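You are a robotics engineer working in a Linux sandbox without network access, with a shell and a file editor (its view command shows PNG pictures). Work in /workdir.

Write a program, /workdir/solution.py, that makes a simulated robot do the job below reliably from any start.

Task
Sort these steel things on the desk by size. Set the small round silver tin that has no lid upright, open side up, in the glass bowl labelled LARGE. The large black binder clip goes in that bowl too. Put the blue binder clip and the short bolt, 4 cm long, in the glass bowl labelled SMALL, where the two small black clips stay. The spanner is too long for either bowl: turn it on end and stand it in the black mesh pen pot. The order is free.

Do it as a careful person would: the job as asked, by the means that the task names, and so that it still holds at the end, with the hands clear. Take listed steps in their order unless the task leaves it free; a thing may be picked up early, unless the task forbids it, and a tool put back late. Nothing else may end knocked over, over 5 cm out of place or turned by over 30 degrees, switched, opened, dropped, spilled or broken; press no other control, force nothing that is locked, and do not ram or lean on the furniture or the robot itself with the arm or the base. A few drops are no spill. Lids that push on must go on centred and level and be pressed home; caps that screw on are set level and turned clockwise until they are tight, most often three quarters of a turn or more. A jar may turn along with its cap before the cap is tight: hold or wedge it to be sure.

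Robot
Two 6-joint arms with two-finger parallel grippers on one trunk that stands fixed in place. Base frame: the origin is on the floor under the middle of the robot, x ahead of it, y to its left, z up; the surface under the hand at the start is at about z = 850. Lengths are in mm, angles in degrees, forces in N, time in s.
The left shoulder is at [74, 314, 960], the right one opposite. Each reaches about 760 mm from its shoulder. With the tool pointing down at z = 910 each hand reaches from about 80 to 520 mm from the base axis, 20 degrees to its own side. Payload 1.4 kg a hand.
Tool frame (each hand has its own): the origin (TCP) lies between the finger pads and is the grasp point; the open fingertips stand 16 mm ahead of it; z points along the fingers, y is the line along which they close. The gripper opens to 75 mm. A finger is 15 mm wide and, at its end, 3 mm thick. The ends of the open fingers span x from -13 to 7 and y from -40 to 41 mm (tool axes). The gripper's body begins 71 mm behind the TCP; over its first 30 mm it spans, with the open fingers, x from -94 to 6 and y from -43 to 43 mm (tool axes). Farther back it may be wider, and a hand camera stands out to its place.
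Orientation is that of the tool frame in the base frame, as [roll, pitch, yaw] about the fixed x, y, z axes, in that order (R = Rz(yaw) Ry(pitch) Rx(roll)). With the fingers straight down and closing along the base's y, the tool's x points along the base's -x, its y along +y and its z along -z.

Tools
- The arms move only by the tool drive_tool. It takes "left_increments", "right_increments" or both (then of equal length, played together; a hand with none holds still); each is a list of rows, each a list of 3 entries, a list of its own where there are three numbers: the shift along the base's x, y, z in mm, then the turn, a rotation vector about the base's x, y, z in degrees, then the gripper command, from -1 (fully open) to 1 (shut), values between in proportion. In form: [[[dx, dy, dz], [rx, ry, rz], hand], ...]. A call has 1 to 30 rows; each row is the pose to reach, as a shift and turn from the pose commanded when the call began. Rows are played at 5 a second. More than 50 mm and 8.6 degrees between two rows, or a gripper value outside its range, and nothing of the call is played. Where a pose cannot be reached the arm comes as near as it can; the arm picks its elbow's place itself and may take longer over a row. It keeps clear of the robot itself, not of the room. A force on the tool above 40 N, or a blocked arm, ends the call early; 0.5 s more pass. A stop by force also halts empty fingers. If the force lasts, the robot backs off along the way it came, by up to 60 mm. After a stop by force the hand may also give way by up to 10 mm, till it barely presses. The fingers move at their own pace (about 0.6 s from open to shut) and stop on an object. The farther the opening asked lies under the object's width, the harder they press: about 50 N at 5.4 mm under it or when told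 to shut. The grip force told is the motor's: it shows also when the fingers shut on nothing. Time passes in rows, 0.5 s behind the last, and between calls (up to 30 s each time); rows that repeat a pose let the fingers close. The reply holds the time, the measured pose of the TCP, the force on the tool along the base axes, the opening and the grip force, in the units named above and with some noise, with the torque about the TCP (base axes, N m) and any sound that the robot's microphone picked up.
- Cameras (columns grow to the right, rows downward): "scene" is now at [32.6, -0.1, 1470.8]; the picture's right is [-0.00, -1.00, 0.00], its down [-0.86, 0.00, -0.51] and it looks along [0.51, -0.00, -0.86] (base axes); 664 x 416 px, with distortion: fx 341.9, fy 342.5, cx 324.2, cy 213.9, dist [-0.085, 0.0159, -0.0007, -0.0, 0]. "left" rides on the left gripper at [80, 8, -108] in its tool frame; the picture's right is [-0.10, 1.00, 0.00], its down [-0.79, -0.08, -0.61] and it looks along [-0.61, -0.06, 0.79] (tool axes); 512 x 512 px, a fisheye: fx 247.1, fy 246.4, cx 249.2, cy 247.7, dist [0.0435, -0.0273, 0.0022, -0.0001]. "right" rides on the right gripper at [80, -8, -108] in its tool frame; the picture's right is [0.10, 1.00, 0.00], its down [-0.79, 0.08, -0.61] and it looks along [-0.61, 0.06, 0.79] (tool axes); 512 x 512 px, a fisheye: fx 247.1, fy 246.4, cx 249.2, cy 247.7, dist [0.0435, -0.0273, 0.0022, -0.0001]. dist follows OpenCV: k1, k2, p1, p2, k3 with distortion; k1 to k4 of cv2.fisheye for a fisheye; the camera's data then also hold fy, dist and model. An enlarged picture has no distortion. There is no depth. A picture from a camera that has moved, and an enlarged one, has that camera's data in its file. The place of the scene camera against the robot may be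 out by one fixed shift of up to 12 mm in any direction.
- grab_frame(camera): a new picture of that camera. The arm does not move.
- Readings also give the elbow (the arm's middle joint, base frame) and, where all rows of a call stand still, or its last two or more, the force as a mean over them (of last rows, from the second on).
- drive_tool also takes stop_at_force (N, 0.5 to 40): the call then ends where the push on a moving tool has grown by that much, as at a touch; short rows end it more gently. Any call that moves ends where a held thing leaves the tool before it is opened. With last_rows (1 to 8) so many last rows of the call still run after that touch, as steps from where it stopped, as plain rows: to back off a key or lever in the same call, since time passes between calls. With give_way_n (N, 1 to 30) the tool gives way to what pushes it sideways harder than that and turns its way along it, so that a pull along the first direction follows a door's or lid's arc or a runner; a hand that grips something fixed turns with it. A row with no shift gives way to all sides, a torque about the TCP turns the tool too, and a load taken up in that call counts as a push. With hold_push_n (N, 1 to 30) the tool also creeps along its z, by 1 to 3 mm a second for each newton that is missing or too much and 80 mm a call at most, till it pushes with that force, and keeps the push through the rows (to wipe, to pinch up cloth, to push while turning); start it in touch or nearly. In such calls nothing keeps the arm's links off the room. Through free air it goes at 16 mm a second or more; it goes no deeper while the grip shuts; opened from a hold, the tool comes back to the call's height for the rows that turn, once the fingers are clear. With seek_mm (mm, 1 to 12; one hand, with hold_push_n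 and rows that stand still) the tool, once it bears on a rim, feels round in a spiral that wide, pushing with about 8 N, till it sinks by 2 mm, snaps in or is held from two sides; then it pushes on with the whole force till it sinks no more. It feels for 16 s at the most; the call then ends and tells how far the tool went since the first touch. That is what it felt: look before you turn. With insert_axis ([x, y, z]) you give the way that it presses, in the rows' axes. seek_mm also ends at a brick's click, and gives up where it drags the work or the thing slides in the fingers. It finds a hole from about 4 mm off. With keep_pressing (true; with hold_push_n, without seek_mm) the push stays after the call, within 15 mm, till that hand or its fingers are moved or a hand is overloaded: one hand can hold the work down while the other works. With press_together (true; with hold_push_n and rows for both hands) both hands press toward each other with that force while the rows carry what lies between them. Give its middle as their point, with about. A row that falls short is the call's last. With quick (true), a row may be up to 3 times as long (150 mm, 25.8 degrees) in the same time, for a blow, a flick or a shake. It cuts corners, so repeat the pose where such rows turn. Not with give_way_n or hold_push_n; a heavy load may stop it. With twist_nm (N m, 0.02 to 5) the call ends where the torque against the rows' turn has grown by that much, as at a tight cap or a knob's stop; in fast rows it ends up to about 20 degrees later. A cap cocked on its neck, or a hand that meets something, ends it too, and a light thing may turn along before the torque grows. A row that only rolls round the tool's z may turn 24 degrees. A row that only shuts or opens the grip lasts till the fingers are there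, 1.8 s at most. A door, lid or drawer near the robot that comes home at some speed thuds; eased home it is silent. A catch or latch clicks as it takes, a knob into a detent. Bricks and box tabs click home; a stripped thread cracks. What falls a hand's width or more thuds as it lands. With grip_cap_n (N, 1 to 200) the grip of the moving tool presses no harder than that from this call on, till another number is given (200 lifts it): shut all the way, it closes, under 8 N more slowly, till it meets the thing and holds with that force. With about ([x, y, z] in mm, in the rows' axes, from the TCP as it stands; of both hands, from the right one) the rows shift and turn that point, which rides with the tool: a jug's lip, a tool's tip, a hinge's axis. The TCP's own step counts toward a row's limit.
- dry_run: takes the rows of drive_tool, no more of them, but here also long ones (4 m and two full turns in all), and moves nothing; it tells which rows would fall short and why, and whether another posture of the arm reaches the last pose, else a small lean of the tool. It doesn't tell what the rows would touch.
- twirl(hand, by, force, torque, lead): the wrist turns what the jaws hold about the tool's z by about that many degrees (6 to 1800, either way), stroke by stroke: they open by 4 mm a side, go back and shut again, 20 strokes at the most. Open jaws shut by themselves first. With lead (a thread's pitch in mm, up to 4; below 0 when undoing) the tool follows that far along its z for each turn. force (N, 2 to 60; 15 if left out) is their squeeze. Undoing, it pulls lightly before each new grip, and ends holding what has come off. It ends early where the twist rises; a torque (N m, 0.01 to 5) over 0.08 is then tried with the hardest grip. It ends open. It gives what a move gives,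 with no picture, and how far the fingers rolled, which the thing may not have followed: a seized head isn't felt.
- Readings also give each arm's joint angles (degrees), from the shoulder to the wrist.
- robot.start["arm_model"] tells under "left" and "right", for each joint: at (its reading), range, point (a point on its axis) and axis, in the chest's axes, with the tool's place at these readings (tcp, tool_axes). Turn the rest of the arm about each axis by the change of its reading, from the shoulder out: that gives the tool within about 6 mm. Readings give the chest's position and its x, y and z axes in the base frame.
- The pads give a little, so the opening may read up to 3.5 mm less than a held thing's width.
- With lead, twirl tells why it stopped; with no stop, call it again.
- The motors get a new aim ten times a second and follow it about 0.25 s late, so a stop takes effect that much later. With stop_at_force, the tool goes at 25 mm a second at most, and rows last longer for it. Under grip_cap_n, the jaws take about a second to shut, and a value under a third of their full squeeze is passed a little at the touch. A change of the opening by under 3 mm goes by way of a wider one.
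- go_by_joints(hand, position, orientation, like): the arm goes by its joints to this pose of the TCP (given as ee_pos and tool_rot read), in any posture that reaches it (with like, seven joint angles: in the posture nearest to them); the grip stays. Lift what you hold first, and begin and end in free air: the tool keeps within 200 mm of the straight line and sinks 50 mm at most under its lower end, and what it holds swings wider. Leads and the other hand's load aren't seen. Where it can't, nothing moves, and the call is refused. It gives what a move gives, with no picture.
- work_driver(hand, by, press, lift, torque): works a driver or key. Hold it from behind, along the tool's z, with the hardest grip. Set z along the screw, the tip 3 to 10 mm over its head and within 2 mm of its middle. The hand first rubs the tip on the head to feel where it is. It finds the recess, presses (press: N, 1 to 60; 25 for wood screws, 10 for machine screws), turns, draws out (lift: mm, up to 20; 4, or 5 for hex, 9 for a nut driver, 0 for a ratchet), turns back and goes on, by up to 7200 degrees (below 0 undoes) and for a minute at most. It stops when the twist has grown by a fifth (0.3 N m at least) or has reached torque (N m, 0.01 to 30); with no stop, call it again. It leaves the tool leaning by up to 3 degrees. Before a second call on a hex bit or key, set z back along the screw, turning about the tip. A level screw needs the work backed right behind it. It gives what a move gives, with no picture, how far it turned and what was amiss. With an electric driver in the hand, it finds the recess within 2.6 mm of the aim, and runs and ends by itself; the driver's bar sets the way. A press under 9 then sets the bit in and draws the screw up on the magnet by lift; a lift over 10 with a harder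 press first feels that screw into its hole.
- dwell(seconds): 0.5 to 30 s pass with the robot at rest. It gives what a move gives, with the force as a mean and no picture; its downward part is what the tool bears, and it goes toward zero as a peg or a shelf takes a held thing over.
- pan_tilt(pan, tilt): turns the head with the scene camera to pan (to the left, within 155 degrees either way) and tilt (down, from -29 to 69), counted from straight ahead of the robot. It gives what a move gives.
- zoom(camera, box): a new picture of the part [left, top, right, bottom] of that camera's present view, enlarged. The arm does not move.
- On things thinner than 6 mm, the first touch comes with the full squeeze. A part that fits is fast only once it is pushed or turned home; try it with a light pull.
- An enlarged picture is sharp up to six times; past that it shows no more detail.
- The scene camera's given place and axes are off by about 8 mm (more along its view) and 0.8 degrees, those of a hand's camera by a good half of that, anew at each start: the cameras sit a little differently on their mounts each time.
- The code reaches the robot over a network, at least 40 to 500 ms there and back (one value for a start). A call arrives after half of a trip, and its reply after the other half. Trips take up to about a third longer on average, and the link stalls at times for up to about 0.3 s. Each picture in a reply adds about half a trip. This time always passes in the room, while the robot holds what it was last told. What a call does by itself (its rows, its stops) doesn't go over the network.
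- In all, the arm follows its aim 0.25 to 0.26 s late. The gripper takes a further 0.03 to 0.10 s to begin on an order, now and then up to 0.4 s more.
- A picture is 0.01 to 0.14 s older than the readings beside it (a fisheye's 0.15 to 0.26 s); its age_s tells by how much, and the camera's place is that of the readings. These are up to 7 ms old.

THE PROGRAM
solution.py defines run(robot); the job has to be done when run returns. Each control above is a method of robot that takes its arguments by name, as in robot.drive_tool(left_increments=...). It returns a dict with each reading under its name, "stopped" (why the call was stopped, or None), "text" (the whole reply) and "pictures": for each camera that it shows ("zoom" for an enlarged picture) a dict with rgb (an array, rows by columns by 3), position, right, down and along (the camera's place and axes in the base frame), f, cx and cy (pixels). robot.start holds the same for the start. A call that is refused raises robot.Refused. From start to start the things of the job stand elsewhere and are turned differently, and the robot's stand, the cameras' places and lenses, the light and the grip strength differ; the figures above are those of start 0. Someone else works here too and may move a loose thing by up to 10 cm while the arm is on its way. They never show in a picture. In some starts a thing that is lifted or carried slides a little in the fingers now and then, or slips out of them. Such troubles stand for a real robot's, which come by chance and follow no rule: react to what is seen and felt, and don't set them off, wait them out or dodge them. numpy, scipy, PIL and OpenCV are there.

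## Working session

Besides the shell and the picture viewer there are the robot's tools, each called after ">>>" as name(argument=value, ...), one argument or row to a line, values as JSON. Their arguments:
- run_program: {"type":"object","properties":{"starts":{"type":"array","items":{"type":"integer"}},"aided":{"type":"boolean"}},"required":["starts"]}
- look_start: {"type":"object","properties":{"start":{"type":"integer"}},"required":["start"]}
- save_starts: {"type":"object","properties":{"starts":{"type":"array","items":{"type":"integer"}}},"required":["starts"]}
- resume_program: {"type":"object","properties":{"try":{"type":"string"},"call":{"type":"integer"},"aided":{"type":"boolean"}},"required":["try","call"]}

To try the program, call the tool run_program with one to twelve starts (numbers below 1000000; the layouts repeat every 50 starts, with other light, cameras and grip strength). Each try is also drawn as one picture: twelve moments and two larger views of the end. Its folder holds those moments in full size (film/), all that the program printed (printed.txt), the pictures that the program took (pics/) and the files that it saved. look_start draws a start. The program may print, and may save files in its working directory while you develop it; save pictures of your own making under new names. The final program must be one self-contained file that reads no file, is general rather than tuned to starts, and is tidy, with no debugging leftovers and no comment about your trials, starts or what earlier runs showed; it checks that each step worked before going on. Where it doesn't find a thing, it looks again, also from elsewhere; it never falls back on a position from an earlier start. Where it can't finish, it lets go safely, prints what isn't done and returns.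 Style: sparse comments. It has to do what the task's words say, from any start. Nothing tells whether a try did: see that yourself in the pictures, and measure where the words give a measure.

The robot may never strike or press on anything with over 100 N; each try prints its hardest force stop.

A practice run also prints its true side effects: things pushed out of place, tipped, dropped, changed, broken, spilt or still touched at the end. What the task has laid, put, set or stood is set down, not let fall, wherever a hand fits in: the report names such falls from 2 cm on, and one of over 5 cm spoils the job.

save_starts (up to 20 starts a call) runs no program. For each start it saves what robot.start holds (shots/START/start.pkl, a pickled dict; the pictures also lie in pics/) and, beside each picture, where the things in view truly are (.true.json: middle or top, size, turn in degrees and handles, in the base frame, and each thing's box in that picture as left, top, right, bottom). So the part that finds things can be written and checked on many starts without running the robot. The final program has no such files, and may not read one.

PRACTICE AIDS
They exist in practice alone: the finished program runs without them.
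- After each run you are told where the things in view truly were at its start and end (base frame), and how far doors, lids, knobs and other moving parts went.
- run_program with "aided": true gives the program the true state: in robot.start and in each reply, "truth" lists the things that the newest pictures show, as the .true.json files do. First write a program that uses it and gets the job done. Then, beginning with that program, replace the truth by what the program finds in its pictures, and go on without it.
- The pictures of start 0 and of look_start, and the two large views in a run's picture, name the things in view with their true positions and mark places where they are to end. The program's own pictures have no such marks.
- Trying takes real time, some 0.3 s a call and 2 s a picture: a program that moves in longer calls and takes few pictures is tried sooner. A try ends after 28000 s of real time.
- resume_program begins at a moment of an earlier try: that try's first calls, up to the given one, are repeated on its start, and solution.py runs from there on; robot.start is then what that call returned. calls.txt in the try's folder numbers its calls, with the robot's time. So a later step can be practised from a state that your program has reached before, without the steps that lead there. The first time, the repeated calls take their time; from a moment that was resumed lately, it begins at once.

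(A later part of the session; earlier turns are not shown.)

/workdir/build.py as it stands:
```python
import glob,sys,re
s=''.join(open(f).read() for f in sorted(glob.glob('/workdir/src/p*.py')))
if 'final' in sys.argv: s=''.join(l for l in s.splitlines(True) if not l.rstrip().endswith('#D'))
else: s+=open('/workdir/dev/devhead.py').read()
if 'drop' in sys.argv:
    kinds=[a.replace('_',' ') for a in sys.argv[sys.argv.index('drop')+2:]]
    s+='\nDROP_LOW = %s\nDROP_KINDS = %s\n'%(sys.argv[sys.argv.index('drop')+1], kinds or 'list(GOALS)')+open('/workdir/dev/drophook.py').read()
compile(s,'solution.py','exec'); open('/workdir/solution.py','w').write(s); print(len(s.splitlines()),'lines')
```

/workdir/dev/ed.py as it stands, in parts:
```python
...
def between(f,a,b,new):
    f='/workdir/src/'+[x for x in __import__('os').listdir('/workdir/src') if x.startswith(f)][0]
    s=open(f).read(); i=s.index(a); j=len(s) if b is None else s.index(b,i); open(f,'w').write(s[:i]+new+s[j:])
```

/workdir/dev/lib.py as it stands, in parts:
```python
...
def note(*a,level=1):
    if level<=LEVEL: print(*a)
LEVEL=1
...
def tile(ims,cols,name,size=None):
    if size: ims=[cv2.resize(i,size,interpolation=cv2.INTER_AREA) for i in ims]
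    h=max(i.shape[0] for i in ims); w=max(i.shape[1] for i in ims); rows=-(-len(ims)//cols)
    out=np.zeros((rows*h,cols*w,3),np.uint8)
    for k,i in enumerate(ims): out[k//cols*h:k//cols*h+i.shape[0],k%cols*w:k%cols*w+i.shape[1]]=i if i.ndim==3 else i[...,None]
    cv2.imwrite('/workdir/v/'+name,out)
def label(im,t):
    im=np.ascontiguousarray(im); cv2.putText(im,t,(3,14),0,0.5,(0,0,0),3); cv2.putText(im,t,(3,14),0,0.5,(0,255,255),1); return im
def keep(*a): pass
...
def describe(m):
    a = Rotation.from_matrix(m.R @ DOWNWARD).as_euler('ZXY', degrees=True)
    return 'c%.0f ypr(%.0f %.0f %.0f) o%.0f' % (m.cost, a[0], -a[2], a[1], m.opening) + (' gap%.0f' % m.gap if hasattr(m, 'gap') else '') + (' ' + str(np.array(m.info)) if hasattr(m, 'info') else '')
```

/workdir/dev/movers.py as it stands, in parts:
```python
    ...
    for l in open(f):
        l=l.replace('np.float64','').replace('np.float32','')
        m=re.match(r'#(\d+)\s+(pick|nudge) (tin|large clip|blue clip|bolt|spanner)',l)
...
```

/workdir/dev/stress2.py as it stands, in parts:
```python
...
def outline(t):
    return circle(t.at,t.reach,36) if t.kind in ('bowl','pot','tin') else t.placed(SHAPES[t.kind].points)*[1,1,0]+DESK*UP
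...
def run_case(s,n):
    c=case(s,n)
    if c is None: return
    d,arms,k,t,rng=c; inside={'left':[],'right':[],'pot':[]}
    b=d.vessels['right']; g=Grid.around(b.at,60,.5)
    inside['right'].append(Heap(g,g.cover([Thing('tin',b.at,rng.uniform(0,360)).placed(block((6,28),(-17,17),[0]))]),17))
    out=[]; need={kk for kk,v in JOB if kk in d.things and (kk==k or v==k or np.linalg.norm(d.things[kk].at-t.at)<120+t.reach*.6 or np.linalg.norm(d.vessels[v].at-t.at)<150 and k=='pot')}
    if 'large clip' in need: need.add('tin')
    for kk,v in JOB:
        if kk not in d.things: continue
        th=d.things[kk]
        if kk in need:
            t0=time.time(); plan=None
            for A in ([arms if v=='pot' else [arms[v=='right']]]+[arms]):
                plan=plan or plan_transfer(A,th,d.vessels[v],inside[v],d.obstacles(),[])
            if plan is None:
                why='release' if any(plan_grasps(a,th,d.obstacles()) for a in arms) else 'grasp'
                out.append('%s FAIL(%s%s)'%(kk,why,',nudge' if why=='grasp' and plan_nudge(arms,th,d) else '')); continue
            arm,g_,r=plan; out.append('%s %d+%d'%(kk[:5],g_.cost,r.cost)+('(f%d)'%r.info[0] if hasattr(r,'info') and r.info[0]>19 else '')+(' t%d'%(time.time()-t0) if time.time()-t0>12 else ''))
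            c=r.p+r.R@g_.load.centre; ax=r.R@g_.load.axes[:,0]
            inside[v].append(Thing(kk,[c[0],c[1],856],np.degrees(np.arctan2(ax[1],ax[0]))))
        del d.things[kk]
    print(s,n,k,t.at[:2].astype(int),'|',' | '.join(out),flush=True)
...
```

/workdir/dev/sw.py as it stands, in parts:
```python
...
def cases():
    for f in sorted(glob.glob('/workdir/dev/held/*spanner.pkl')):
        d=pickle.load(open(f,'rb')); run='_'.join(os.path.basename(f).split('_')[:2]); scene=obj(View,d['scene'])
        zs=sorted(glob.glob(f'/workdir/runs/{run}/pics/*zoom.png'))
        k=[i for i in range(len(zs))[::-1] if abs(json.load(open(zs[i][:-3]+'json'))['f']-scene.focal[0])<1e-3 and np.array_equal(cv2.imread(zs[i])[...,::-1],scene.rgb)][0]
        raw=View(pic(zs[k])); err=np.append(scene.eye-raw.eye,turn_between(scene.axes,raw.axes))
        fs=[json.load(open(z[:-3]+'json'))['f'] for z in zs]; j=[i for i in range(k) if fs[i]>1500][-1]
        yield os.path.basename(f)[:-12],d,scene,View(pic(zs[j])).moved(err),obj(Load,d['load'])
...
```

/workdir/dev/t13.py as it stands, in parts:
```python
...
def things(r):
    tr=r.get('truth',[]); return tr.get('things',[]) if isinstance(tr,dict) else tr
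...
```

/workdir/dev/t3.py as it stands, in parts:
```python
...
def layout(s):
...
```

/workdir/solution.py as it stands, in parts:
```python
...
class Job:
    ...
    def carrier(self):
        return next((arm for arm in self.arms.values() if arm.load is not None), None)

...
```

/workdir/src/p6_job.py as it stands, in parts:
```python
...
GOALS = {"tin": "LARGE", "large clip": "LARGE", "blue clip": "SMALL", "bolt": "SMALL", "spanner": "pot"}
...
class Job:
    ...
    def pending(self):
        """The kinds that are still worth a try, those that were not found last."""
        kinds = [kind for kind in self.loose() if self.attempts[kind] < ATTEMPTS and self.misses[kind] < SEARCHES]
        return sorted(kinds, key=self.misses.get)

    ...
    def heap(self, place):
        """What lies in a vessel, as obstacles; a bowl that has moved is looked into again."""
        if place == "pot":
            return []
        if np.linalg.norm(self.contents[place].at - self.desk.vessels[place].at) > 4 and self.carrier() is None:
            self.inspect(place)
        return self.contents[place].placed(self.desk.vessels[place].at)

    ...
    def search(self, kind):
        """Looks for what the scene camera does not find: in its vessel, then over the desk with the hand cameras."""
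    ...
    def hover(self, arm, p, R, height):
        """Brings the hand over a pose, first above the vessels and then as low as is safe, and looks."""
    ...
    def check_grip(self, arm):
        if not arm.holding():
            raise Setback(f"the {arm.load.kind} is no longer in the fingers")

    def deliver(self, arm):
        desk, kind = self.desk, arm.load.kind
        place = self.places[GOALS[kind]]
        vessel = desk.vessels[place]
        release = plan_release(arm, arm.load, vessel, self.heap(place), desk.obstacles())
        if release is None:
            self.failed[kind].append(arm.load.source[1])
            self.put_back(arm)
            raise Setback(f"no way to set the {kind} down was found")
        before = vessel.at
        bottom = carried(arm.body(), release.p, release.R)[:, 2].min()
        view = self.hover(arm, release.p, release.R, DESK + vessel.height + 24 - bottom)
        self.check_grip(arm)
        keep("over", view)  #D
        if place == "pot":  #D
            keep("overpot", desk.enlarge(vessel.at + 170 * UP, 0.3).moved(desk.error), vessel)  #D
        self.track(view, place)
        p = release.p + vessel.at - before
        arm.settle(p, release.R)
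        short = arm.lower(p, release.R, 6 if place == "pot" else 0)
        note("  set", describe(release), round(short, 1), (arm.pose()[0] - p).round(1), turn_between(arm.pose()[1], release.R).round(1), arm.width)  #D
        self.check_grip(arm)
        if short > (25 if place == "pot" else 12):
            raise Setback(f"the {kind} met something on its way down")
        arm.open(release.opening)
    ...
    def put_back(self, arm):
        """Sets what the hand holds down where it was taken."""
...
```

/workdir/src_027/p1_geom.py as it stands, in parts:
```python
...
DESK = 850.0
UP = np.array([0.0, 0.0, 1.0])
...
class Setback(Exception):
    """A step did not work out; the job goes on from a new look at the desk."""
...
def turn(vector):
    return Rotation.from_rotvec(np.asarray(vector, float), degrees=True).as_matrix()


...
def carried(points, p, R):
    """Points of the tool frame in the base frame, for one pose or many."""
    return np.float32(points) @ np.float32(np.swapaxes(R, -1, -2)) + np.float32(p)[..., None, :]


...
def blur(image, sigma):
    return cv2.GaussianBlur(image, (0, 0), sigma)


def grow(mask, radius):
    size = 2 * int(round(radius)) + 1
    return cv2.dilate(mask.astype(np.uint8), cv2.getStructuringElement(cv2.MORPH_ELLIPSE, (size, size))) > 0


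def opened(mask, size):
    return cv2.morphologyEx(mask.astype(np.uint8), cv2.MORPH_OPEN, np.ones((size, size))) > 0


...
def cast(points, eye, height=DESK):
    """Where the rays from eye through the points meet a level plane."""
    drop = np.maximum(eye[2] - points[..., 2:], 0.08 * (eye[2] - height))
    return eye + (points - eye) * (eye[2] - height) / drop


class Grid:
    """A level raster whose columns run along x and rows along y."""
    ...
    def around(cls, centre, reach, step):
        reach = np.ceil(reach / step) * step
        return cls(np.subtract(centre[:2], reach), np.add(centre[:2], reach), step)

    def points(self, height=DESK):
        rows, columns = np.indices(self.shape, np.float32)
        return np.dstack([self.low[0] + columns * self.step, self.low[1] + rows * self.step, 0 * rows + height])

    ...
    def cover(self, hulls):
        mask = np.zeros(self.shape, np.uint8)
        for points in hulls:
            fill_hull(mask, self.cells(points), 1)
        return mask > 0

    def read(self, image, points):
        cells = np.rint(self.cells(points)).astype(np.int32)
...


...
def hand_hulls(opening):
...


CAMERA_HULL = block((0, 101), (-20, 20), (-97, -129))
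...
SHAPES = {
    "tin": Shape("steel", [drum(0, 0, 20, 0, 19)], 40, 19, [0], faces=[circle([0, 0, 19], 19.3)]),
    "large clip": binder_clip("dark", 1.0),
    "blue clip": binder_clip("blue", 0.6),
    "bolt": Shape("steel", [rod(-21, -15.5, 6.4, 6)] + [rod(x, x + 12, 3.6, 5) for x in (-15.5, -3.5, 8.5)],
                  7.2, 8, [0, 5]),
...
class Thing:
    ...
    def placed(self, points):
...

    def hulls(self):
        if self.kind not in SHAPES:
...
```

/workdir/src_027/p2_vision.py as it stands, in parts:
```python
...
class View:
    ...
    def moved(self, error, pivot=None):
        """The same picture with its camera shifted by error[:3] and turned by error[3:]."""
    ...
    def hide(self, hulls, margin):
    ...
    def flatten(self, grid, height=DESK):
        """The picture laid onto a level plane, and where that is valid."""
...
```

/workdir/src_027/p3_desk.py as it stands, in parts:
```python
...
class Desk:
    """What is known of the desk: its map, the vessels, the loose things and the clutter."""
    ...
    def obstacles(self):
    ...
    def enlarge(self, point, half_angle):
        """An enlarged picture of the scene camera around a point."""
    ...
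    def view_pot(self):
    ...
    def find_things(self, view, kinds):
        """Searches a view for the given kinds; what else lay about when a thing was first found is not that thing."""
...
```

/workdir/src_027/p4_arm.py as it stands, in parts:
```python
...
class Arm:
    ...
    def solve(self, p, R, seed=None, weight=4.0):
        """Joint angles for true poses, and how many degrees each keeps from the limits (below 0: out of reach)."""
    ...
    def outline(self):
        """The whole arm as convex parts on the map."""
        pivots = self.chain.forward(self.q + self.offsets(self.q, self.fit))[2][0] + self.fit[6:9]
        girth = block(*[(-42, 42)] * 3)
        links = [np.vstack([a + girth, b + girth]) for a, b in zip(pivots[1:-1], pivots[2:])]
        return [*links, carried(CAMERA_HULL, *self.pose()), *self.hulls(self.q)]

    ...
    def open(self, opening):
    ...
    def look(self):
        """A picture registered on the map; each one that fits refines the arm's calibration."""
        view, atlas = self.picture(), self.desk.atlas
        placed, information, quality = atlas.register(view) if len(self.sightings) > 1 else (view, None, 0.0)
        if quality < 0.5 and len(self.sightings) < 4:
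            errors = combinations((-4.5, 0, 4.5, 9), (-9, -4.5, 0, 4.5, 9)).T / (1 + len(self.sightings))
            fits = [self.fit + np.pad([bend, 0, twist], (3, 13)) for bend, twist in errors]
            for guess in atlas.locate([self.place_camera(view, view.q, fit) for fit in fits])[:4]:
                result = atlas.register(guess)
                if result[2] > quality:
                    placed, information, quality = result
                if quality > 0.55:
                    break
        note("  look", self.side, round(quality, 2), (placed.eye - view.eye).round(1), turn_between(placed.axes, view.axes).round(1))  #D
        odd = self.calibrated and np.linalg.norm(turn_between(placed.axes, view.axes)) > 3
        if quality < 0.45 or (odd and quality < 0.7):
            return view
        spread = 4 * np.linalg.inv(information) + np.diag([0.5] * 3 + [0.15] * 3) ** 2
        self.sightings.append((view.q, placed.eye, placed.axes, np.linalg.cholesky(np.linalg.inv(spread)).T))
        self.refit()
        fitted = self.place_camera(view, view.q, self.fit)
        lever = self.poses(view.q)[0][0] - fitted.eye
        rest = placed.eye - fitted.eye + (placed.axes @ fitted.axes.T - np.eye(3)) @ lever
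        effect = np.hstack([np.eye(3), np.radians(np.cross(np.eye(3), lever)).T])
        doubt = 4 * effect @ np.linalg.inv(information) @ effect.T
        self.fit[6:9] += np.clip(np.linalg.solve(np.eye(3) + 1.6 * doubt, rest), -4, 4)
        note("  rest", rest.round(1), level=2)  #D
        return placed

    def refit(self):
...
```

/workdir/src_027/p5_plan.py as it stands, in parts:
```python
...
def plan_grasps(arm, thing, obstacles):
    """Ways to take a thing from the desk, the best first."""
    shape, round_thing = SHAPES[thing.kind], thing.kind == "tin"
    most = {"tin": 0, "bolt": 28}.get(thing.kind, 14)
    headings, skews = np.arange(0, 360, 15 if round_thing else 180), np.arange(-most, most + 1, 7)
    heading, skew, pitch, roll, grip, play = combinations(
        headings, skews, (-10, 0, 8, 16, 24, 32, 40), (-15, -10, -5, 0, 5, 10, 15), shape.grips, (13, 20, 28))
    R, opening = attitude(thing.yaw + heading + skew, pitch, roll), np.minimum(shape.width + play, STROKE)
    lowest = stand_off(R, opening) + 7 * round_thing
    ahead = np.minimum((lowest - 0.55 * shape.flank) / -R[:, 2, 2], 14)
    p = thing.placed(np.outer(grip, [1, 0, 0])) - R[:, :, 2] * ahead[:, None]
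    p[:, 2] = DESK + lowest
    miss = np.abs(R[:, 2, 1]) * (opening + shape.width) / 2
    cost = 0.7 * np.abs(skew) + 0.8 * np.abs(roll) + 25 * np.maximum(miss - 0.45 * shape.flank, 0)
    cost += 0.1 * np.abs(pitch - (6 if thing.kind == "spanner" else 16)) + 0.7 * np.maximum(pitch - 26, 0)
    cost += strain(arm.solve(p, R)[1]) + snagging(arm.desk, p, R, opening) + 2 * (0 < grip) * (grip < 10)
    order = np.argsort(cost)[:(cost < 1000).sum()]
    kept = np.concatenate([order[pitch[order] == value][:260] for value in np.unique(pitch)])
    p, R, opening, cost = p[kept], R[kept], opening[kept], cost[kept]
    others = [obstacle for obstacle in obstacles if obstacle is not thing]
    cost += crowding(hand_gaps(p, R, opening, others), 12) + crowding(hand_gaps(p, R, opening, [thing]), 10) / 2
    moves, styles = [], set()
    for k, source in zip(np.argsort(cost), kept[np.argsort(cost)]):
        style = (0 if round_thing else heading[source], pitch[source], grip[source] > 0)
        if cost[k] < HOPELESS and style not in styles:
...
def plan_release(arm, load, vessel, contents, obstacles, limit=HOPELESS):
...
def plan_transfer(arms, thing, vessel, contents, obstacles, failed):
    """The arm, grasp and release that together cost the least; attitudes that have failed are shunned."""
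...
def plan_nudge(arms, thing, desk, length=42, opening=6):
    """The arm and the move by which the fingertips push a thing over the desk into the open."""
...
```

View /workdir/v/a.png

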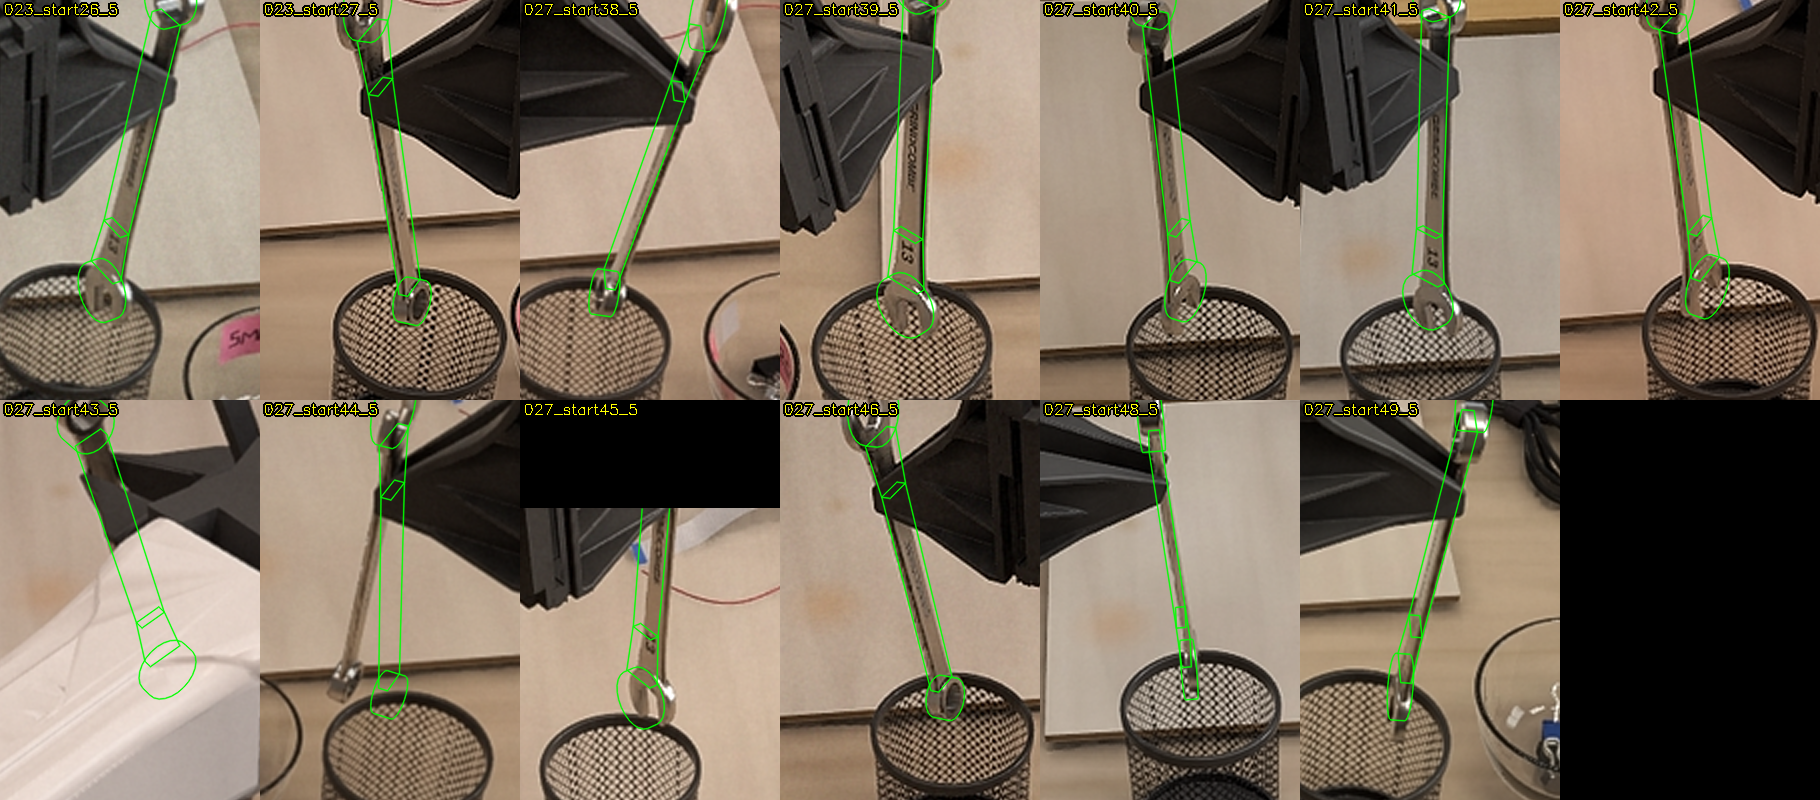

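```bash
cd /workdir; python3 - <<'EOF'
import sys; sys.path.insert(0,'dev'); from ed import *
between('p5','class Load:','class Move:','''class Load:
    """A thing as it sits in the hand, in the tool frame."""

    def __init__(self, thing, p, R):
        self.kind, self.width, self.source = thing.kind, SHAPES[thing.kind].width, None
        self.seat(R.T @ turn(thing.yaw * UP), R.T @ (thing.at - p))

    def seat(self, axes, origin):
        shape, self.axes, self.origin = SHAPES[self.kind], axes, origin
        self.points = np.float32(self.local(shape.points))
        self.solid = self.points[shape.solid][::2]
        self.hulls = [self.local(part) for part in (*shape.parts, *shape.wires)]
        self.centre = self.local(shape.height / 2 * UP)
        self.foot = self.local(np.array([np.sign(self.centre @ axes[:, 0]) * shape.reach, 0, 4]))

    def local(self, points):
        return points @ self.axes.T + self.origin

    def swung(self, angle):
        """The same load, turned about the line between the finger pads."""
        other, rotation, pads = copy.copy(self), turn([0, angle, 0]), np.array([2, 0, 11])
        other.seat(rotation @ self.axes, pads + rotation @ (self.origin - pads))
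        return other


''')
between('p3','    def pot_change(self):','    def find_things(','''    def compare_pot(self, view):
        """A raster around the pot, how much each cell differs from when the pot was empty, and where that is known."""
        grid = Grid.around(cast(self.vessels["pot"].at + 110 * UP, view.eye), 170, 1.0)
        (now, seen), (before, known) = view.flatten(grid), self.empty_pot.flatten(grid)
        change = np.log((now + 20) / (before + 20))
        return grid, blur(np.abs(change - np.median(change[seen & known], 0)).mean(2), 1.5), seen & known

    def pot_change(self):
        """The area in and over the pot that looks different from when it was empty."""
        room, view = Thing("filled pot", self.vessels["pot"].at), self.view_pot()
        grid, change, known = self.compare_pot(view)
        keep("pot", view, room); keep("emptypot", self.empty_pot)  #D
        within = grid.cover(cast(hull, view.eye) for hull in room.hulls())
        return opened((change > 0.2) & known & within, 4).sum()

    def swing(self, load, pose, arm_outline):
        """How far a load that hangs over the pot has turned between the fingers; 0 if that cannot be seen."""
        view = self.view_pot()
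        grid, change, known = self.compare_pot(view)
        known &= ~grow(grid.cover(cast(hull, view.eye) for hull in arm_outline), 4)
        change, fits = np.minimum(change, 0.25) * 4, {0: 0.0}
        for angle in range(-30, 31, 2):
            body = grid.cover(cast(carried(hull, *pose), view.eye) for hull in load.swung(angle).hulls)
            body, beside = body & known, grow(body, 10) & ~grow(body, 3) & known
            if min(body.sum(), beside.sum()) > 300:
                fits[angle] = change[body].mean() - change[beside].mean()
        best = max(fits, key=fits.get)
        note("  swing", best, round(fits[best], 2), round(fits[0], 2), len(fits))  #D
        return best if fits[best] > max(0.35, fits[0] + 0.15) else 0

''')
EOF
cat dev/ed.py; sed -n '/^class Load/,/^class Move/p' src/p5_plan.py | tail -8
cat > dev/sw2.py <<'EOF'
from sw import *
ims=[]
for name,d,scene,empty,load in cases():
    desk=Desk(None); desk.vessels={'pot':Thing('pot',d['vessels']['pot'])}; desk.empty_pot=empty; desk.view_pot=lambda:scene
    pose=(d['p'],d['R']); out=[carried(h,*pose) for h in hand_hulls(d['width'])+[CAMERA_HULL]]
    print(name,end=' '); t0=time.time(); a=desk.swing(load,pose,out)
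    print('   ',a,[desk.swing(load.swung(x),pose,out) for x in (-14,-7,7,14)] if not globals().update(LEVEL=0) else 0); LEVEL=1
    grid,ch,known=desk.compare_pot(scene); im=np.uint8(np.minimum(ch,.25)*1000*known); ims.append(label(cv2.cvtColor(np.ascontiguousarray(im.T[::-1,::-1]),cv2.COLOR_GRAY2BGR),name))
tile(ims,6,'a.png')
EOF
python3 dev/sw2.py
```

```text
def sub(f,a,b,n=1):
    f='/workdir/src/'+[x for x in __import__('os').listdir('/workdir/src') if x.startswith(f)][0]
    s=open(f).read(); assert s.count(a)>=1,(f,a); assert n==0 or s.count(a)==n,(f,a,s.count(a)); open(f,'w').write(s.replace(a,b))
def between(f,a,b,new):
    f='/workdir/src/'+[x for x in __import__('os').listdir('/workdir/src') if x.startswith(f)][0]
    s=open(f).read(); i=s.index(a); j=len(s) if b is None else s.index(b,i); open(f,'w').write(s[:i]+new+s[j:])
    def swung(self, angle):
        """The same load, turned about the line between the finger pads."""
        other, rotation, pads = copy.copy(self), turn([0, angle, 0]), np.array([2, 0, 11])
        other.seat(rotation @ self.axes, pads + rotation @ (self.origin - pads))
        return other


class Move:
023_start26_5   swing -2 0.7 0.57 31
  swing 12 0.7 -0.09 31
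  swing 4 0.71 0.47 31
  swing -10 0.71 0.0 31
  swing -16 0.7 -0.26 31
    0 [12, 4, -10, -16]
023_start27_5   swing -2 0.57 0.56 31
  swing 12 0.57 -0.13 31
  swing 6 0.58 0.19 31
  swing -8 0.58 -0.06 31
  swing -16 0.57 -0.16 31
    0 [12, 6, -8, -16]
027_start38_5   swing -2 0.65 0.39 31
  swing 12 0.65 -0.07 31
  swing 4 0.65 0.28 31
  swing -10 0.65 -0.3 31
  swing -16 0.65 -0.09 31
    -2 [12, 4, -10, -16]
027_start39_5   swing -2 0.66 0.56 31
  swing 12 0.66 -0.28 31
  swing 4 0.64 0.3 31
  swing -10 0.64 0.0 31
  swing -16 0.66 -0.29 31
    0 [12, 4, -10, -16]
027_start40_5   swing -4 0.67 0.44 31
  swing 10 0.67 -0.15 31
  swing 4 0.66 0.48 31
  swing -10 0.66 -0.23 31
  swing -18 0.67 -0.2 31
    -4 [10, 4, -10, -18]
027_start41_5   swing -4 0.73 0.5 31
  swing 10 0.73 -0.09 31
  swing 2 0.72 0.63 31
  swing -12 0.72 -0.08 31
  swing -18 0.73 -0.32 31
    -4 [10, 0, -12, -18]
027_start42_5   swing -4 0.64 0.37 31
  swing 10 0.64 -0.08 31
  swing 4 0.63 0.49 31
  swing -10 0.63 -0.19 31
  swing -18 0.64 -0.15 31
    -4 [10, 0, -10, -18]
027_start43_5   swing 16 0.2 0.0 10
  swing 30 0.2 0.0 3
  swing 22 0.21 0.0 7
  swing 8 0.21 0.0 14
  swing 2 0.2 0.2 16
    0 [0, 0, 0, 0]
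027_start44_5   swing -12 0.71 -0.17 31
  swing 2 0.71 0.61 31
  swing -6 0.7 -0.06 31
  swing -20 0.7 -0.03 31
  swing -26 0.71 -0.03 31
    -12 [0, -6, -20, -26]
027_start45_5   swing -4 0.8 0.33 31
  swing 10 0.8 -0.25 30
  swing 2 0.77 0.54 31
  swing -12 0.77 -0.2 31
  swing -18 0.8 -0.24 31
    -4 [10, 2, -12, -18]
027_start46_5   swing 0 0.67 0.67 31
  swing 14 0.67 -0.1 31
  swing 6 0.67 0.27 31
  swing -8 0.67 0.15 31
  swing -14 0.67 -0.19 31
    0 [14, 6, -8, -14]
027_start48_5   swing 0 0.62 0.62 31
  swing 14 0.62 -0.1 31
  swing 8 0.68 -0.15 31
  swing -6 0.68 -0.09 31
  swing -14 0.62 -0.11 31
    0 [14, 8, -6, -14]
027_start49_5   swing 0 0.61 0.61 31
  swing 14 0.61 -0.16 31
  swing 6 0.64 -0.09 31
  swing -8 0.64 -0.23 31
  swing -14 0.61 -0.13 31
    0 [14, 6, -8, -14]
```

View /workdir/v/a.png

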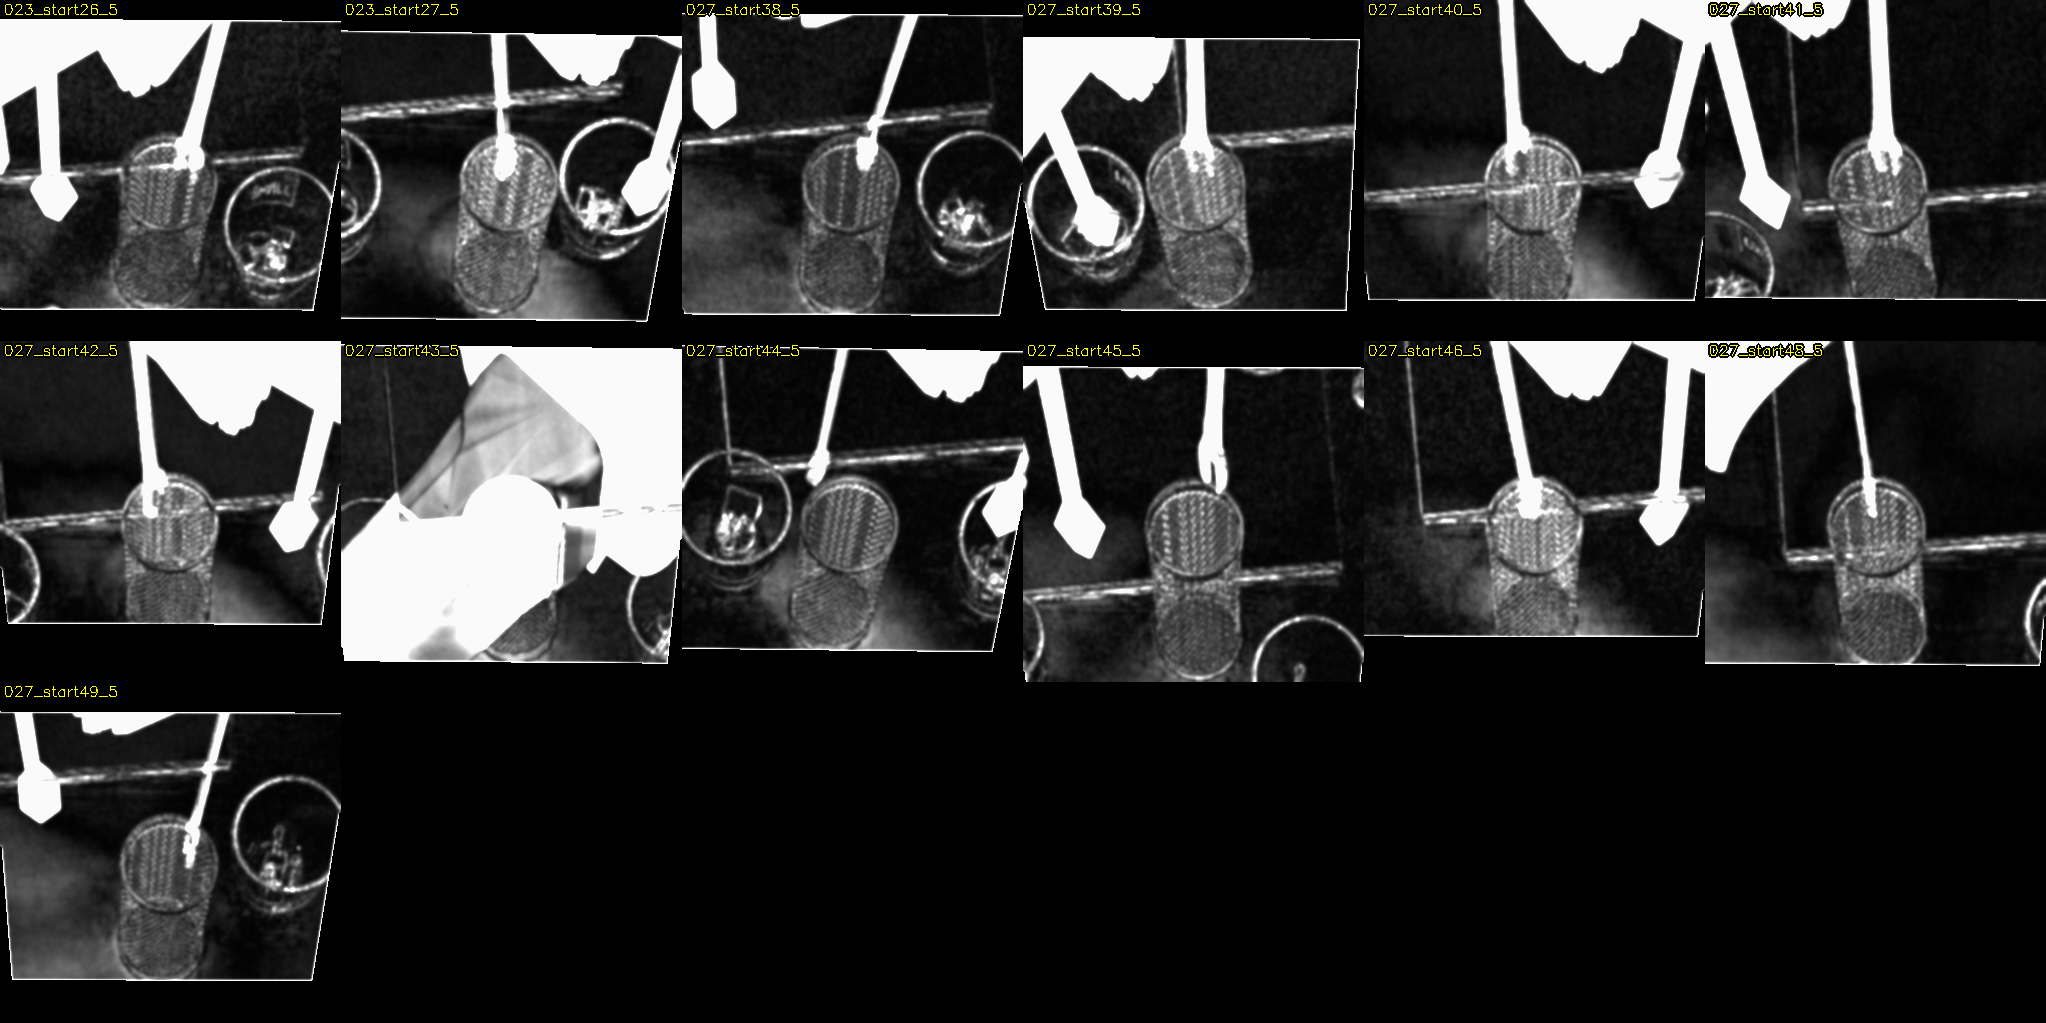

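```bash
cd /workdir; grep -H "sign spanner" /tmp/rp_0*/dev.txt; wc -l v/stress_a.txt; grep FAIL v/stress_a.txt;  grep -v -i -e warn -e _methods -e true_div v/held.txt | tail -8; grep -h "sign spanner" runs/0{19,20,21,22,24,25,26}*/dev.txt | awk '{print $NF}' | sort -n | tr '\n' ' '
```

```text
/tmp/rp_023_start26/dev.txt:#0    sign spanner 3151
/tmp/rp_023_start27/dev.txt:#0    sign spanner 3119
/tmp/rp_027_start38/dev.txt:#0    sign spanner 1741
/tmp/rp_027_start39/dev.txt:#0    sign spanner 7398
/tmp/rp_027_start40/dev.txt:#0    sign spanner 2770
/tmp/rp_027_start41/dev.txt:#0    sign spanner 4555
/tmp/rp_027_start42/dev.txt:#0    sign spanner 2761
/tmp/rp_027_start43/dev.txt:#0    sign spanner 2140
/tmp/rp_027_start44/dev.txt:#0    sign spanner 93
/tmp/rp_027_start45/dev.txt:#0    sign spanner 2271
/tmp/rp_027_start46/dev.txt:#0    sign spanner 6336
/tmp/rp_027_start48/dev.txt:#0    sign spanner 1263
/tmp/rp_027_start49/dev.txt:#0    sign spanner 1314
217 v/stress_a.txt
Looking again: the spanner was not seen in its place.
diverged /workdir/runs/027_start44/pics/415_right.png zoom
diverged /workdir/runs/027_start47/pics/139_zoom.png left
Looking again: the rim of a pot is not where it was.
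diverged /workdir/runs/023_start28/pics/379_zoom.png left
Looking again: the bolt is not where it was.
diverged /workdir/runs/023_start29/pics/374_right.png zoom
215 217 485 657 1013 1143 1153 1178 1268 1539 1675 1759 1833 1843 1848 1909 2102 2121 2222 2232 2337 2397 2563 2923 3653 3676 3777 4580 9481 grep: runs/022*/dev.txt: No such file or directory
grep: runs/025*/dev.txt: No such file or directory
```

```bash
cd /workdir; python3 - <<'EOF'
import sys; sys.path.insert(0,'dev'); from ed import *
sub('p3','''        return best if fits[best] > max(0.35, fits[0] + 0.15) else 0
''','''        return best if fits[best] > 0.4 else 0
''')
between('p6','    def deliver(self, arm):','        keep("over", view)','''    def carry(self, arm, place):
        """Brings a load over its vessel; gives the move that lets go of it, and a look from there."""
        desk, kind, vessel = self.desk, arm.load.kind, self.desk.vessels[place]
        for _ in range(3):
            release = plan_release(arm, arm.load, vessel, self.heap(place), desk.obstacles())
            if release is None:
                break
            bottom = carried(arm.body(), release.p, release.R)[:, 2].min()
            view = self.hover(arm, release.p, release.R, DESK + vessel.height + 24 - bottom)
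            self.check_grip(arm)
            swing = desk.swing(arm.load, arm.pose(), arm.outline()) if place == "pot" else 0
            if abs(swing) < 5:
                return release, view
            arm.load = arm.load.swung(swing)
        self.failed[kind].append(arm.load.source[1])
        self.put_back(arm)
        raise Setback(f"no way to set the {kind} down was found")

    def deliver(self, arm):
        desk, kind = self.desk, arm.load.kind
        place = self.places[GOALS[kind]]
        release, view = self.carry(arm, place)
        vessel = desk.vessels[place]
        before = vessel.at
''')
sub('p6','''        if place == "pot":  #D
            keep("overpot", desk.enlarge(vessel.at + 170 * UP, 0.3).moved(desk.error), vessel)  #D
''','')
EOF
grep -n "outline()" src/*.py; sed -n '/    def carry/,/def put_back/p' src/p6_job.py
```

```text
src/p6_job.py:134:        scene.hide(arm.outline(), 6)
src/p6_job.py:243:            swing = desk.swing(arm.load, arm.pose(), arm.outline()) if place == "pot" else 0
    def carry(self, arm, place):
        """Brings a load over its vessel; gives the move that lets go of it, and a look from there."""
        desk, kind, vessel = self.desk, arm.load.kind, self.desk.vessels[place]
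        for _ in range(3):
            release = plan_release(arm, arm.load, vessel, self.heap(place), desk.obstacles())
            if release is None:
                break
            bottom = carried(arm.body(), release.p, release.R)[:, 2].min()
            view = self.hover(arm, release.p, release.R, DESK + vessel.height + 24 - bottom)
            self.check_grip(arm)
            swing = desk.swing(arm.load, arm.pose(), arm.outline()) if place == "pot" else 0
            if abs(swing) < 5:
                return release, view
            arm.load = arm.load.swung(swing)
        self.failed[kind].append(arm.load.source[1])
        self.put_back(arm)
        raise Setback(f"no way to set the {kind} down was found")

    def deliver(self, arm):
        desk, kind = self.desk, arm.load.kind
        place = self.places[GOALS[kind]]
        release, view = self.carry(arm, place)
        vessel = desk.vessels[place]
        before = vessel.at
        keep("over", view)  #D
        self.track(view, place)
        p = release.p + vessel.at - before
        arm.settle(p, release.R)
        short = arm.lower(p, release.R, 6 if place == "pot" else 0)
        note("  set", describe(release), round(short, 1), (arm.pose()[0] - p).round(1), turn_between(arm.pose()[1], release.R).round(1), arm.width)  #D
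        self.check_grip(arm)
        if short > (25 if place == "pot" else 12):
            raise Setback(f"the {kind} met something on its way down")
        arm.open(release.opening)
        arm.load = None
        if place == "pot":
            arm.back_off()
            arm.rise(25)
            desk.filled = True
        else:
            arm.climb(DESK + vessel.height + 40)
        if not self.confirm(kind, released=True):
            raise Setback(f"the {kind} was not seen in its place")

    def put_back(self, arm):
```

```bash
cd /workdir; python3 - <<'EOF'
import sys; sys.path.insert(0,'dev'); from ed import *
sub('p4','''        """The whole arm as convex parts on the map."""''','''        """The whole arm, without its load, as convex parts on the map."""''')
sub('p4','''        return [*links, carried(CAMERA_HULL, *self.pose()), *self.hulls(self.q)]''','''        return links + [carried(hull, *self.pose()) for hull in (CAMERA_HULL, *hand_hulls(self.width))]''')
sub('p6','scene.hide(arm.outline(), 6)','scene.hide(arm.outline() + arm.hulls(arm.q), 6)')
import glob,re,numpy as np
rows=[]
for f in glob.glob('/tmp/rp_0*/dev.txt')+glob.glob('runs/02[0-9]*/dev.txt')+glob.glob('runs/019*/dev.txt'):
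    L=open(f).read().replace('np.float64','').split('\n')
    for i,l in enumerate(L):
        m=re.search(r'rest \[(.*)\]',l)
        if m:
            r=np.array(m.group(1).split(),float); rows.append((np.linalg.norm(r),f.split('/')[-2],L[i-2].strip()[:80],r,L[i+1].strip()[:70]))
n=np.array([r[0] for r in rows]); print(len(n),np.percentile(n,[50,90,97,99,100]))
for r in sorted(rows,key=lambda r:-r[0])[:25]: print(*r[1:])
EOF
```

```text
1674 [0.71414284 1.74384186 2.51557138 3.64518957 9.09780193]
026_start79 #379    look right 0.95 [ 5.3  4.9 -5. ] [-0.   0.6  0.6] [ 4.6  5.6 -5.5] #380    rim pot [0. 0.] 0.0 0.0
024_start29 #322    look right 0.91 [ 5.3  5.6 -2.7] [-0.4  1.3  0.1] [ 5.4  5.5 -4.5] #323    vessel left True [((0.98), (1.0), (0.2)), ((0.68), (0.44), (0.
024_start29 #326    look right 0.9 [ 4.4  4.6 -2.1] [-0.4  1.3  0.1] [ 5.4  5.  -3.7] #327    rim pot [0. 0.] 0.0 0.0
rp_027_start45 #0    look left 0.58 [-1.9  9.3 -2. ] [-1.2 -0.6  0.9] [-0.6  8.2  0.3] #0    seen [ 1. 11.] 0.0 0.56 1.0
021_start204 #34    look left 0.59 [-3.   9.2 -1.9] [-1.7 -0.4  0.5] [-1.6  6.9  1.8] #34    rim left [-6.7 -5.5] 0.16 1.0
021_start207 #243    look right 0.56 [-8.6 -4.2 -7.7] [ 1.4 -0.8 -1.4] [-4.  -3.3 -4.1] #243    rim right [ 1.2 -0.4] 0.96 1.0
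026_start79 #375    look right 0.95 [ 3.1  3.6 -1.2] [-0.5  0.7  0.1] [ 3.1  3.6 -2.9] #376    vessel left True [((0.96), (1.0), (0.3)), ((0.72), (0.48), (0.
rp_027_start47 #0    look left 0.57 [ 2.2  7.2 -3.1] [-0.7 -0.1 -0.8] [ 0.8  5.  -1.1] #0    seen [-1. 12.] 0.0 0.53 1.0
020_start160 #246    look right 0.78 [-6.1  2.3 -2. ] [ 0.1 -1.5  0.4] [-4.3  2.   0.5] #246    rim right [ 0.1 -0. ] 1.0 1.0
021_start205 #268    look right 0.86 [-5.2  3.9  0.6] [-0.5 -0.9 -0.4] [-3.5  1.7  2.1] #268    rim right [3.  0.3] 0.96 1.0
020_start168 #72    look left 0.63 [-0.9  3.3  4.1] [0.2 0.4 0.3] [-0.7  3.2  2.6] #72    seen [0.5 7. ] 0.0 0.61 1.0
020_start168 #190    look left 0.59 [ 5.6 -0.9  2.8] [1.  1.3 0.2] [ 3.9 -0.9 -0.4] #190    rim left [-0.2 -0.1] 0.98 1.0
019_start108 #298    look right 0.83 [-5.6 -0.2 -5.7] [ 0.8 -0.9 -0.4] [-3.4 -0.1 -1.9] #298    rim right [ 0.2 -0.5] 0.94 1.0
020_start150 #305    look right 0.86 [-1.8 -4.3  0. ] [ 0.  -0.6 -0.1] [-1.1 -3.7  0.5] #305    rim right [-1.1  4.8] 0.85 0.97
020_start171 #325    look right 0.74 [5.7 3.2 2.3] [-0.3  1.7  0.1] [ 3.3  1.7 -0.7] #325    rim right [-0.5  0.4] 1.0 1.0
028_start44 #303    look right 0.71 [-1.7 -5.2 -1.2] [ 0.5 -0.2  0.2] [-1.4 -3.5 -0.2] #303    rim right [-0.1  0.3] 1.0 1.0
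rp_023_start27 #0    look right 0.63 [-3.2  4.3 -2.8] [-0.1 -0.9 -0.3] [-1.9  3.2 -0.3] #0    rim right [-0. -0.] 1.0 1.0
rp_023_start28 #0    look right 0.86 [-1.5 -3.8  0. ] [-0.  -0.5 -0. ] [-1.  -3.4  0.7] #0    rim right [-1.6  1.5] 0.98 1.0
rp_027_start43 #0    look left 0.66 [-2.7 -2.3  1.5] [ 0.3 -0.5 -0.1] [-2.3 -1.5  2.1] #0    rim left [-1.1 -1.5] 0.81 1.0
020_start167 #316    look right 0.81 [ 1.5  2.8 -0.6] [-0.2  0.6  0.1] [ 0.9  3.3 -0.5] #316    rim right [-0.3 -0. ] 1.0 0.98
021_start200 #306    look right 0.73 [ 5.  -1.1  1. ] [-0.1  1.3 -0. ] [ 2.8 -0.6 -1.7] #306    rim right [-0.1  0.1] 1.0 1.0
rp_027_start44 #0    look left 0.89 [ 1.6 -2.1 -4.8] [ 0.4 -1.1  0.6] [ 0.5 -0.9 -3. ] #0    seen [ 0.5 -3. ] 0.0 0.77 1.0
021_start201 #311    look right 0.85 [ 0.4 -3.8 -1.4] [ 0.3  0.2 -0.2] [ 0.4 -2.9 -1. ] #311    rim right [-0.5  0. ] 0.98 1.0
020_start174 #91    look left 0.74 [1.3 4.7 0.1] [-0.6 -0.1 -0.2] [ 1.   2.9 -0.1] #92    vessel left True [((1.0), (0.9), (0.3)), ((0.82), (1.0), (0.5))
024_start36 #274    look right 0.87 [-1.1  0.1  3.2] [ 0.6 -0.   0.2] [-0.5  1.1  2.8] #274    seen [0. 1.] 2.5 0.64 1.0
```

```bash
cd /workdir; python3 - <<'EOF'
import sys; sys.path.insert(0,'dev'); from ed import *
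sub('p4','''        self.fit[6:9] += np.clip(np.linalg.solve(np.eye(3) + 1.6 * doubt, rest), -4, 4)
        note("  rest", rest.round(1), level=2)  #D
        return placed
''','''        taken = np.clip(np.linalg.solve(np.eye(3) + 1.6 * doubt, rest), -4, 4)
        self.fit[6:9] += taken
        note("  rest", rest.round(1), taken.round(1), level=2)  #D
        # what is measured in the picture has to be right for the hand, even where the map is in doubt
        return placed.moved(np.pad(taken - rest, (0, 3)))
''')
sub('p5','(-10, 0, 8, 16, 24, 32, 40), (-15','(-10, 0, 8, 16, 24, 32, 40, 47), (-15')
sub('p5','''0.7 * np.maximum(pitch - 26, 0)
''','''0.7 * np.maximum(pitch - 26, 0)
    cost += 25 * (pitch > 40)
''')
sub('p6','''        if plan is None:
            raise Setback(f"no way to move''','''        if plan is None:
            self.misses[thing.kind] += 1
            raise Setback(f"no way to move''')
sub('p6','''"""The kinds that are still worth a try, those that were not found last."""''','''"""The kinds that are still worth a try; those that could not be found or reached come last."""''')
EOF
cat > dev/far.py <<'EOF'
from t3 import *
d,arms=layout(47); d.whole=d.view; d.edge=(440,0.)
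for a in arms: a.fit[6:9]=[0,0,0]
arms[0].fit[:6]=[-0.3,-0.5,-0.1,-4.2,-0.1,0.3]
kind=sys.argv[1]; goal={'tin':'left','large clip':'left'}.get(kind,'right')
for x,y in eval(sys.argv[2]):
  for yaw in ([0] if kind=='tin' else [0,45,90,135]):
    th=d.things[kind]=Thing(kind,[x,y,850],yaw); t0=time.time()
    p=plan_transfer([arms[goal=='right']],th,d.vessels[goal],[],d.obstacles(),[])
    if p: print(x,y,yaw,describe(p[1]),'->',describe(p[2]),'t%.0f'%(time.time()-t0))
    else:
        n=plan_nudge(arms,th,d); print(x,y,yaw,'none; grasps',len(plan_grasps(arms[goal=='right'],th,d.obstacles())),'nudge',n and (describe(n[1]),n[1].stroke),'t%.0f'%(time.time()-t0))
EOF
python3 dev/far.py tin "[(687,203),(697,203),(680,280),(690,280),(700,280),(710,280),(720,280),(730,280)]"; grep FAIL v/stress_a.txt; wc -l v/stress_a.txt
```

```text
687 203 0 c73 ypr(-45 47 10) o53 -> c65 ypr(-5 39 10) o46 gap4 [12.7 25.  25.  -5.2  9.1] t1
697 203 0 c163 ypr(-45 47 15) o53 -> c77 ypr(-55 39 15) o46 gap7 [14.3 25.  25.  10.5  0. ] t2
680 280 0 c33 ypr(15 40 -10) o53 -> c61 ypr(-5 40 -10) o46 gap7 [13.1 25.  25.   5.2 -9.1] t2
690 280 0 c44 ypr(15 47 0) o60 -> c65 ypr(-25 39 0) o46 gap4 [ 4.8 25.  25.   9.1 -5.2] t1
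700 280 0 c44 ypr(-0 47 0) o68 -> c63 ypr(-30 47 0) o46 gap4 [13.1 25.  25.   9.1 -5.2] t1
710 280 0 c148 ypr(15 47 -15) o53 -> c77 ypr(25 39 -15) o46 gap7 [14.3 25.  25.   9.1 -5.2] t1
720 280 0 none; grasps 0 nudge None t15
730 280 0 none; grasps 0 nudge None t17
231 v/stress_a.txt
```

```bash
cd /workdir; grep -H "left the tool\|no longer in" runs/*/printed.txt | sed 's/; the commanded.*//; s/runs\///; s/printed.txt:Looking again://' | cut -c1-150; echo; cat runs/0{18,19,20,21,23,24,25,26,27,28}_*/printed.txt | sed 's/stopped in row [0-9]*//' | cut -c1-90 | sort | uniq -c | sort -rn; ls -d runs/0{18,19,20,21,23,24,25,26,27,28}_* | wc -l
```

```text
011_start51/ the left arm stopped: stopped in row 11 (left hand): the held thing left the tool
012_start51/printed.txt:520.2 [394.7, 56.0, 931.6] 0.0 32.2 stopped in row 1 (left hand): the held thing left the tool
017_start113/ the left arm stopped: stopped in row 11 (left hand): the held thing left the tool
018_start21/ the left arm stopped: stopped in row 8 (left hand): the held thing left the tool
023_start28/ the left arm stopped: stopped in row 11 (left hand): the held thing left the tool
027_start44/ the right arm stopped: stopped in row 13 (right hand): the held thing left the tool

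      7 Looking again: no way to move the tin was found.
      5 Looking again: the rim of a bowl is not where it was.
      5 Looking again: the grip on the blue clip failed.
      4 Looking again: the grip on the bolt failed.
      4 Looking again: the bolt is not where it was.
      4 Looking again: no way to move the bolt was found.
      3 Looking again: the tin is not where it was.
      2 Looking again: the spanner met something on its way down.
      2 Looking again: the left arm stopped:  (left hand): the held thing left the tool; the comma
      1 {'stopped': None, 'text': "clock: 478.0\nleft_ee_pos: [291.4, 493.3, 1016.9]\nleft_tool_ro
      1 Not done: the tin has not been seen in its place.
      1 Not done: the bolt has not been seen in its place.
      1 Looking again: the spanner needs another grip.
      1 Looking again: the rim of a pot is not where it was.
      1 Looking again: the right arm stopped:  (right hand): the held thing left the tool; the com
      1 Looking again: the grip on the tin failed.
      1 Looking again: the bolt was not seen in its place.
62
```

```bash
cd /workdir; grep -l "no way to move the bolt\|bolt is not where" runs/*/printed.txt; python3 build.py; cat >> solution.py <<'EOF'

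for _k in ("tin", "large clip", "blue clip", "bolt"): del GOALS[_k]
_pick = Job.pick
def _wrong(self, kind):
    _pick(self, kind)
    arm = self.carrier(); a = 14 if self.desk.vessels["pot"].at[1] > 0 else -14
    arm.load = arm.load.swung(a); note("mis-modelled", a)
Job.pick = _wrong
EOF
grep FAIL v/stress_a.txt; wc -l v/stress_a.txt
```

```text
runs/015_start104/printed.txt
runs/015_start105/printed.txt
runs/019_start103/printed.txt
runs/023_start29/printed.txt
runs/023_start31/printed.txt
runs/023_start33/printed.txt
1963 lines
235 v/stress_a.txt
```

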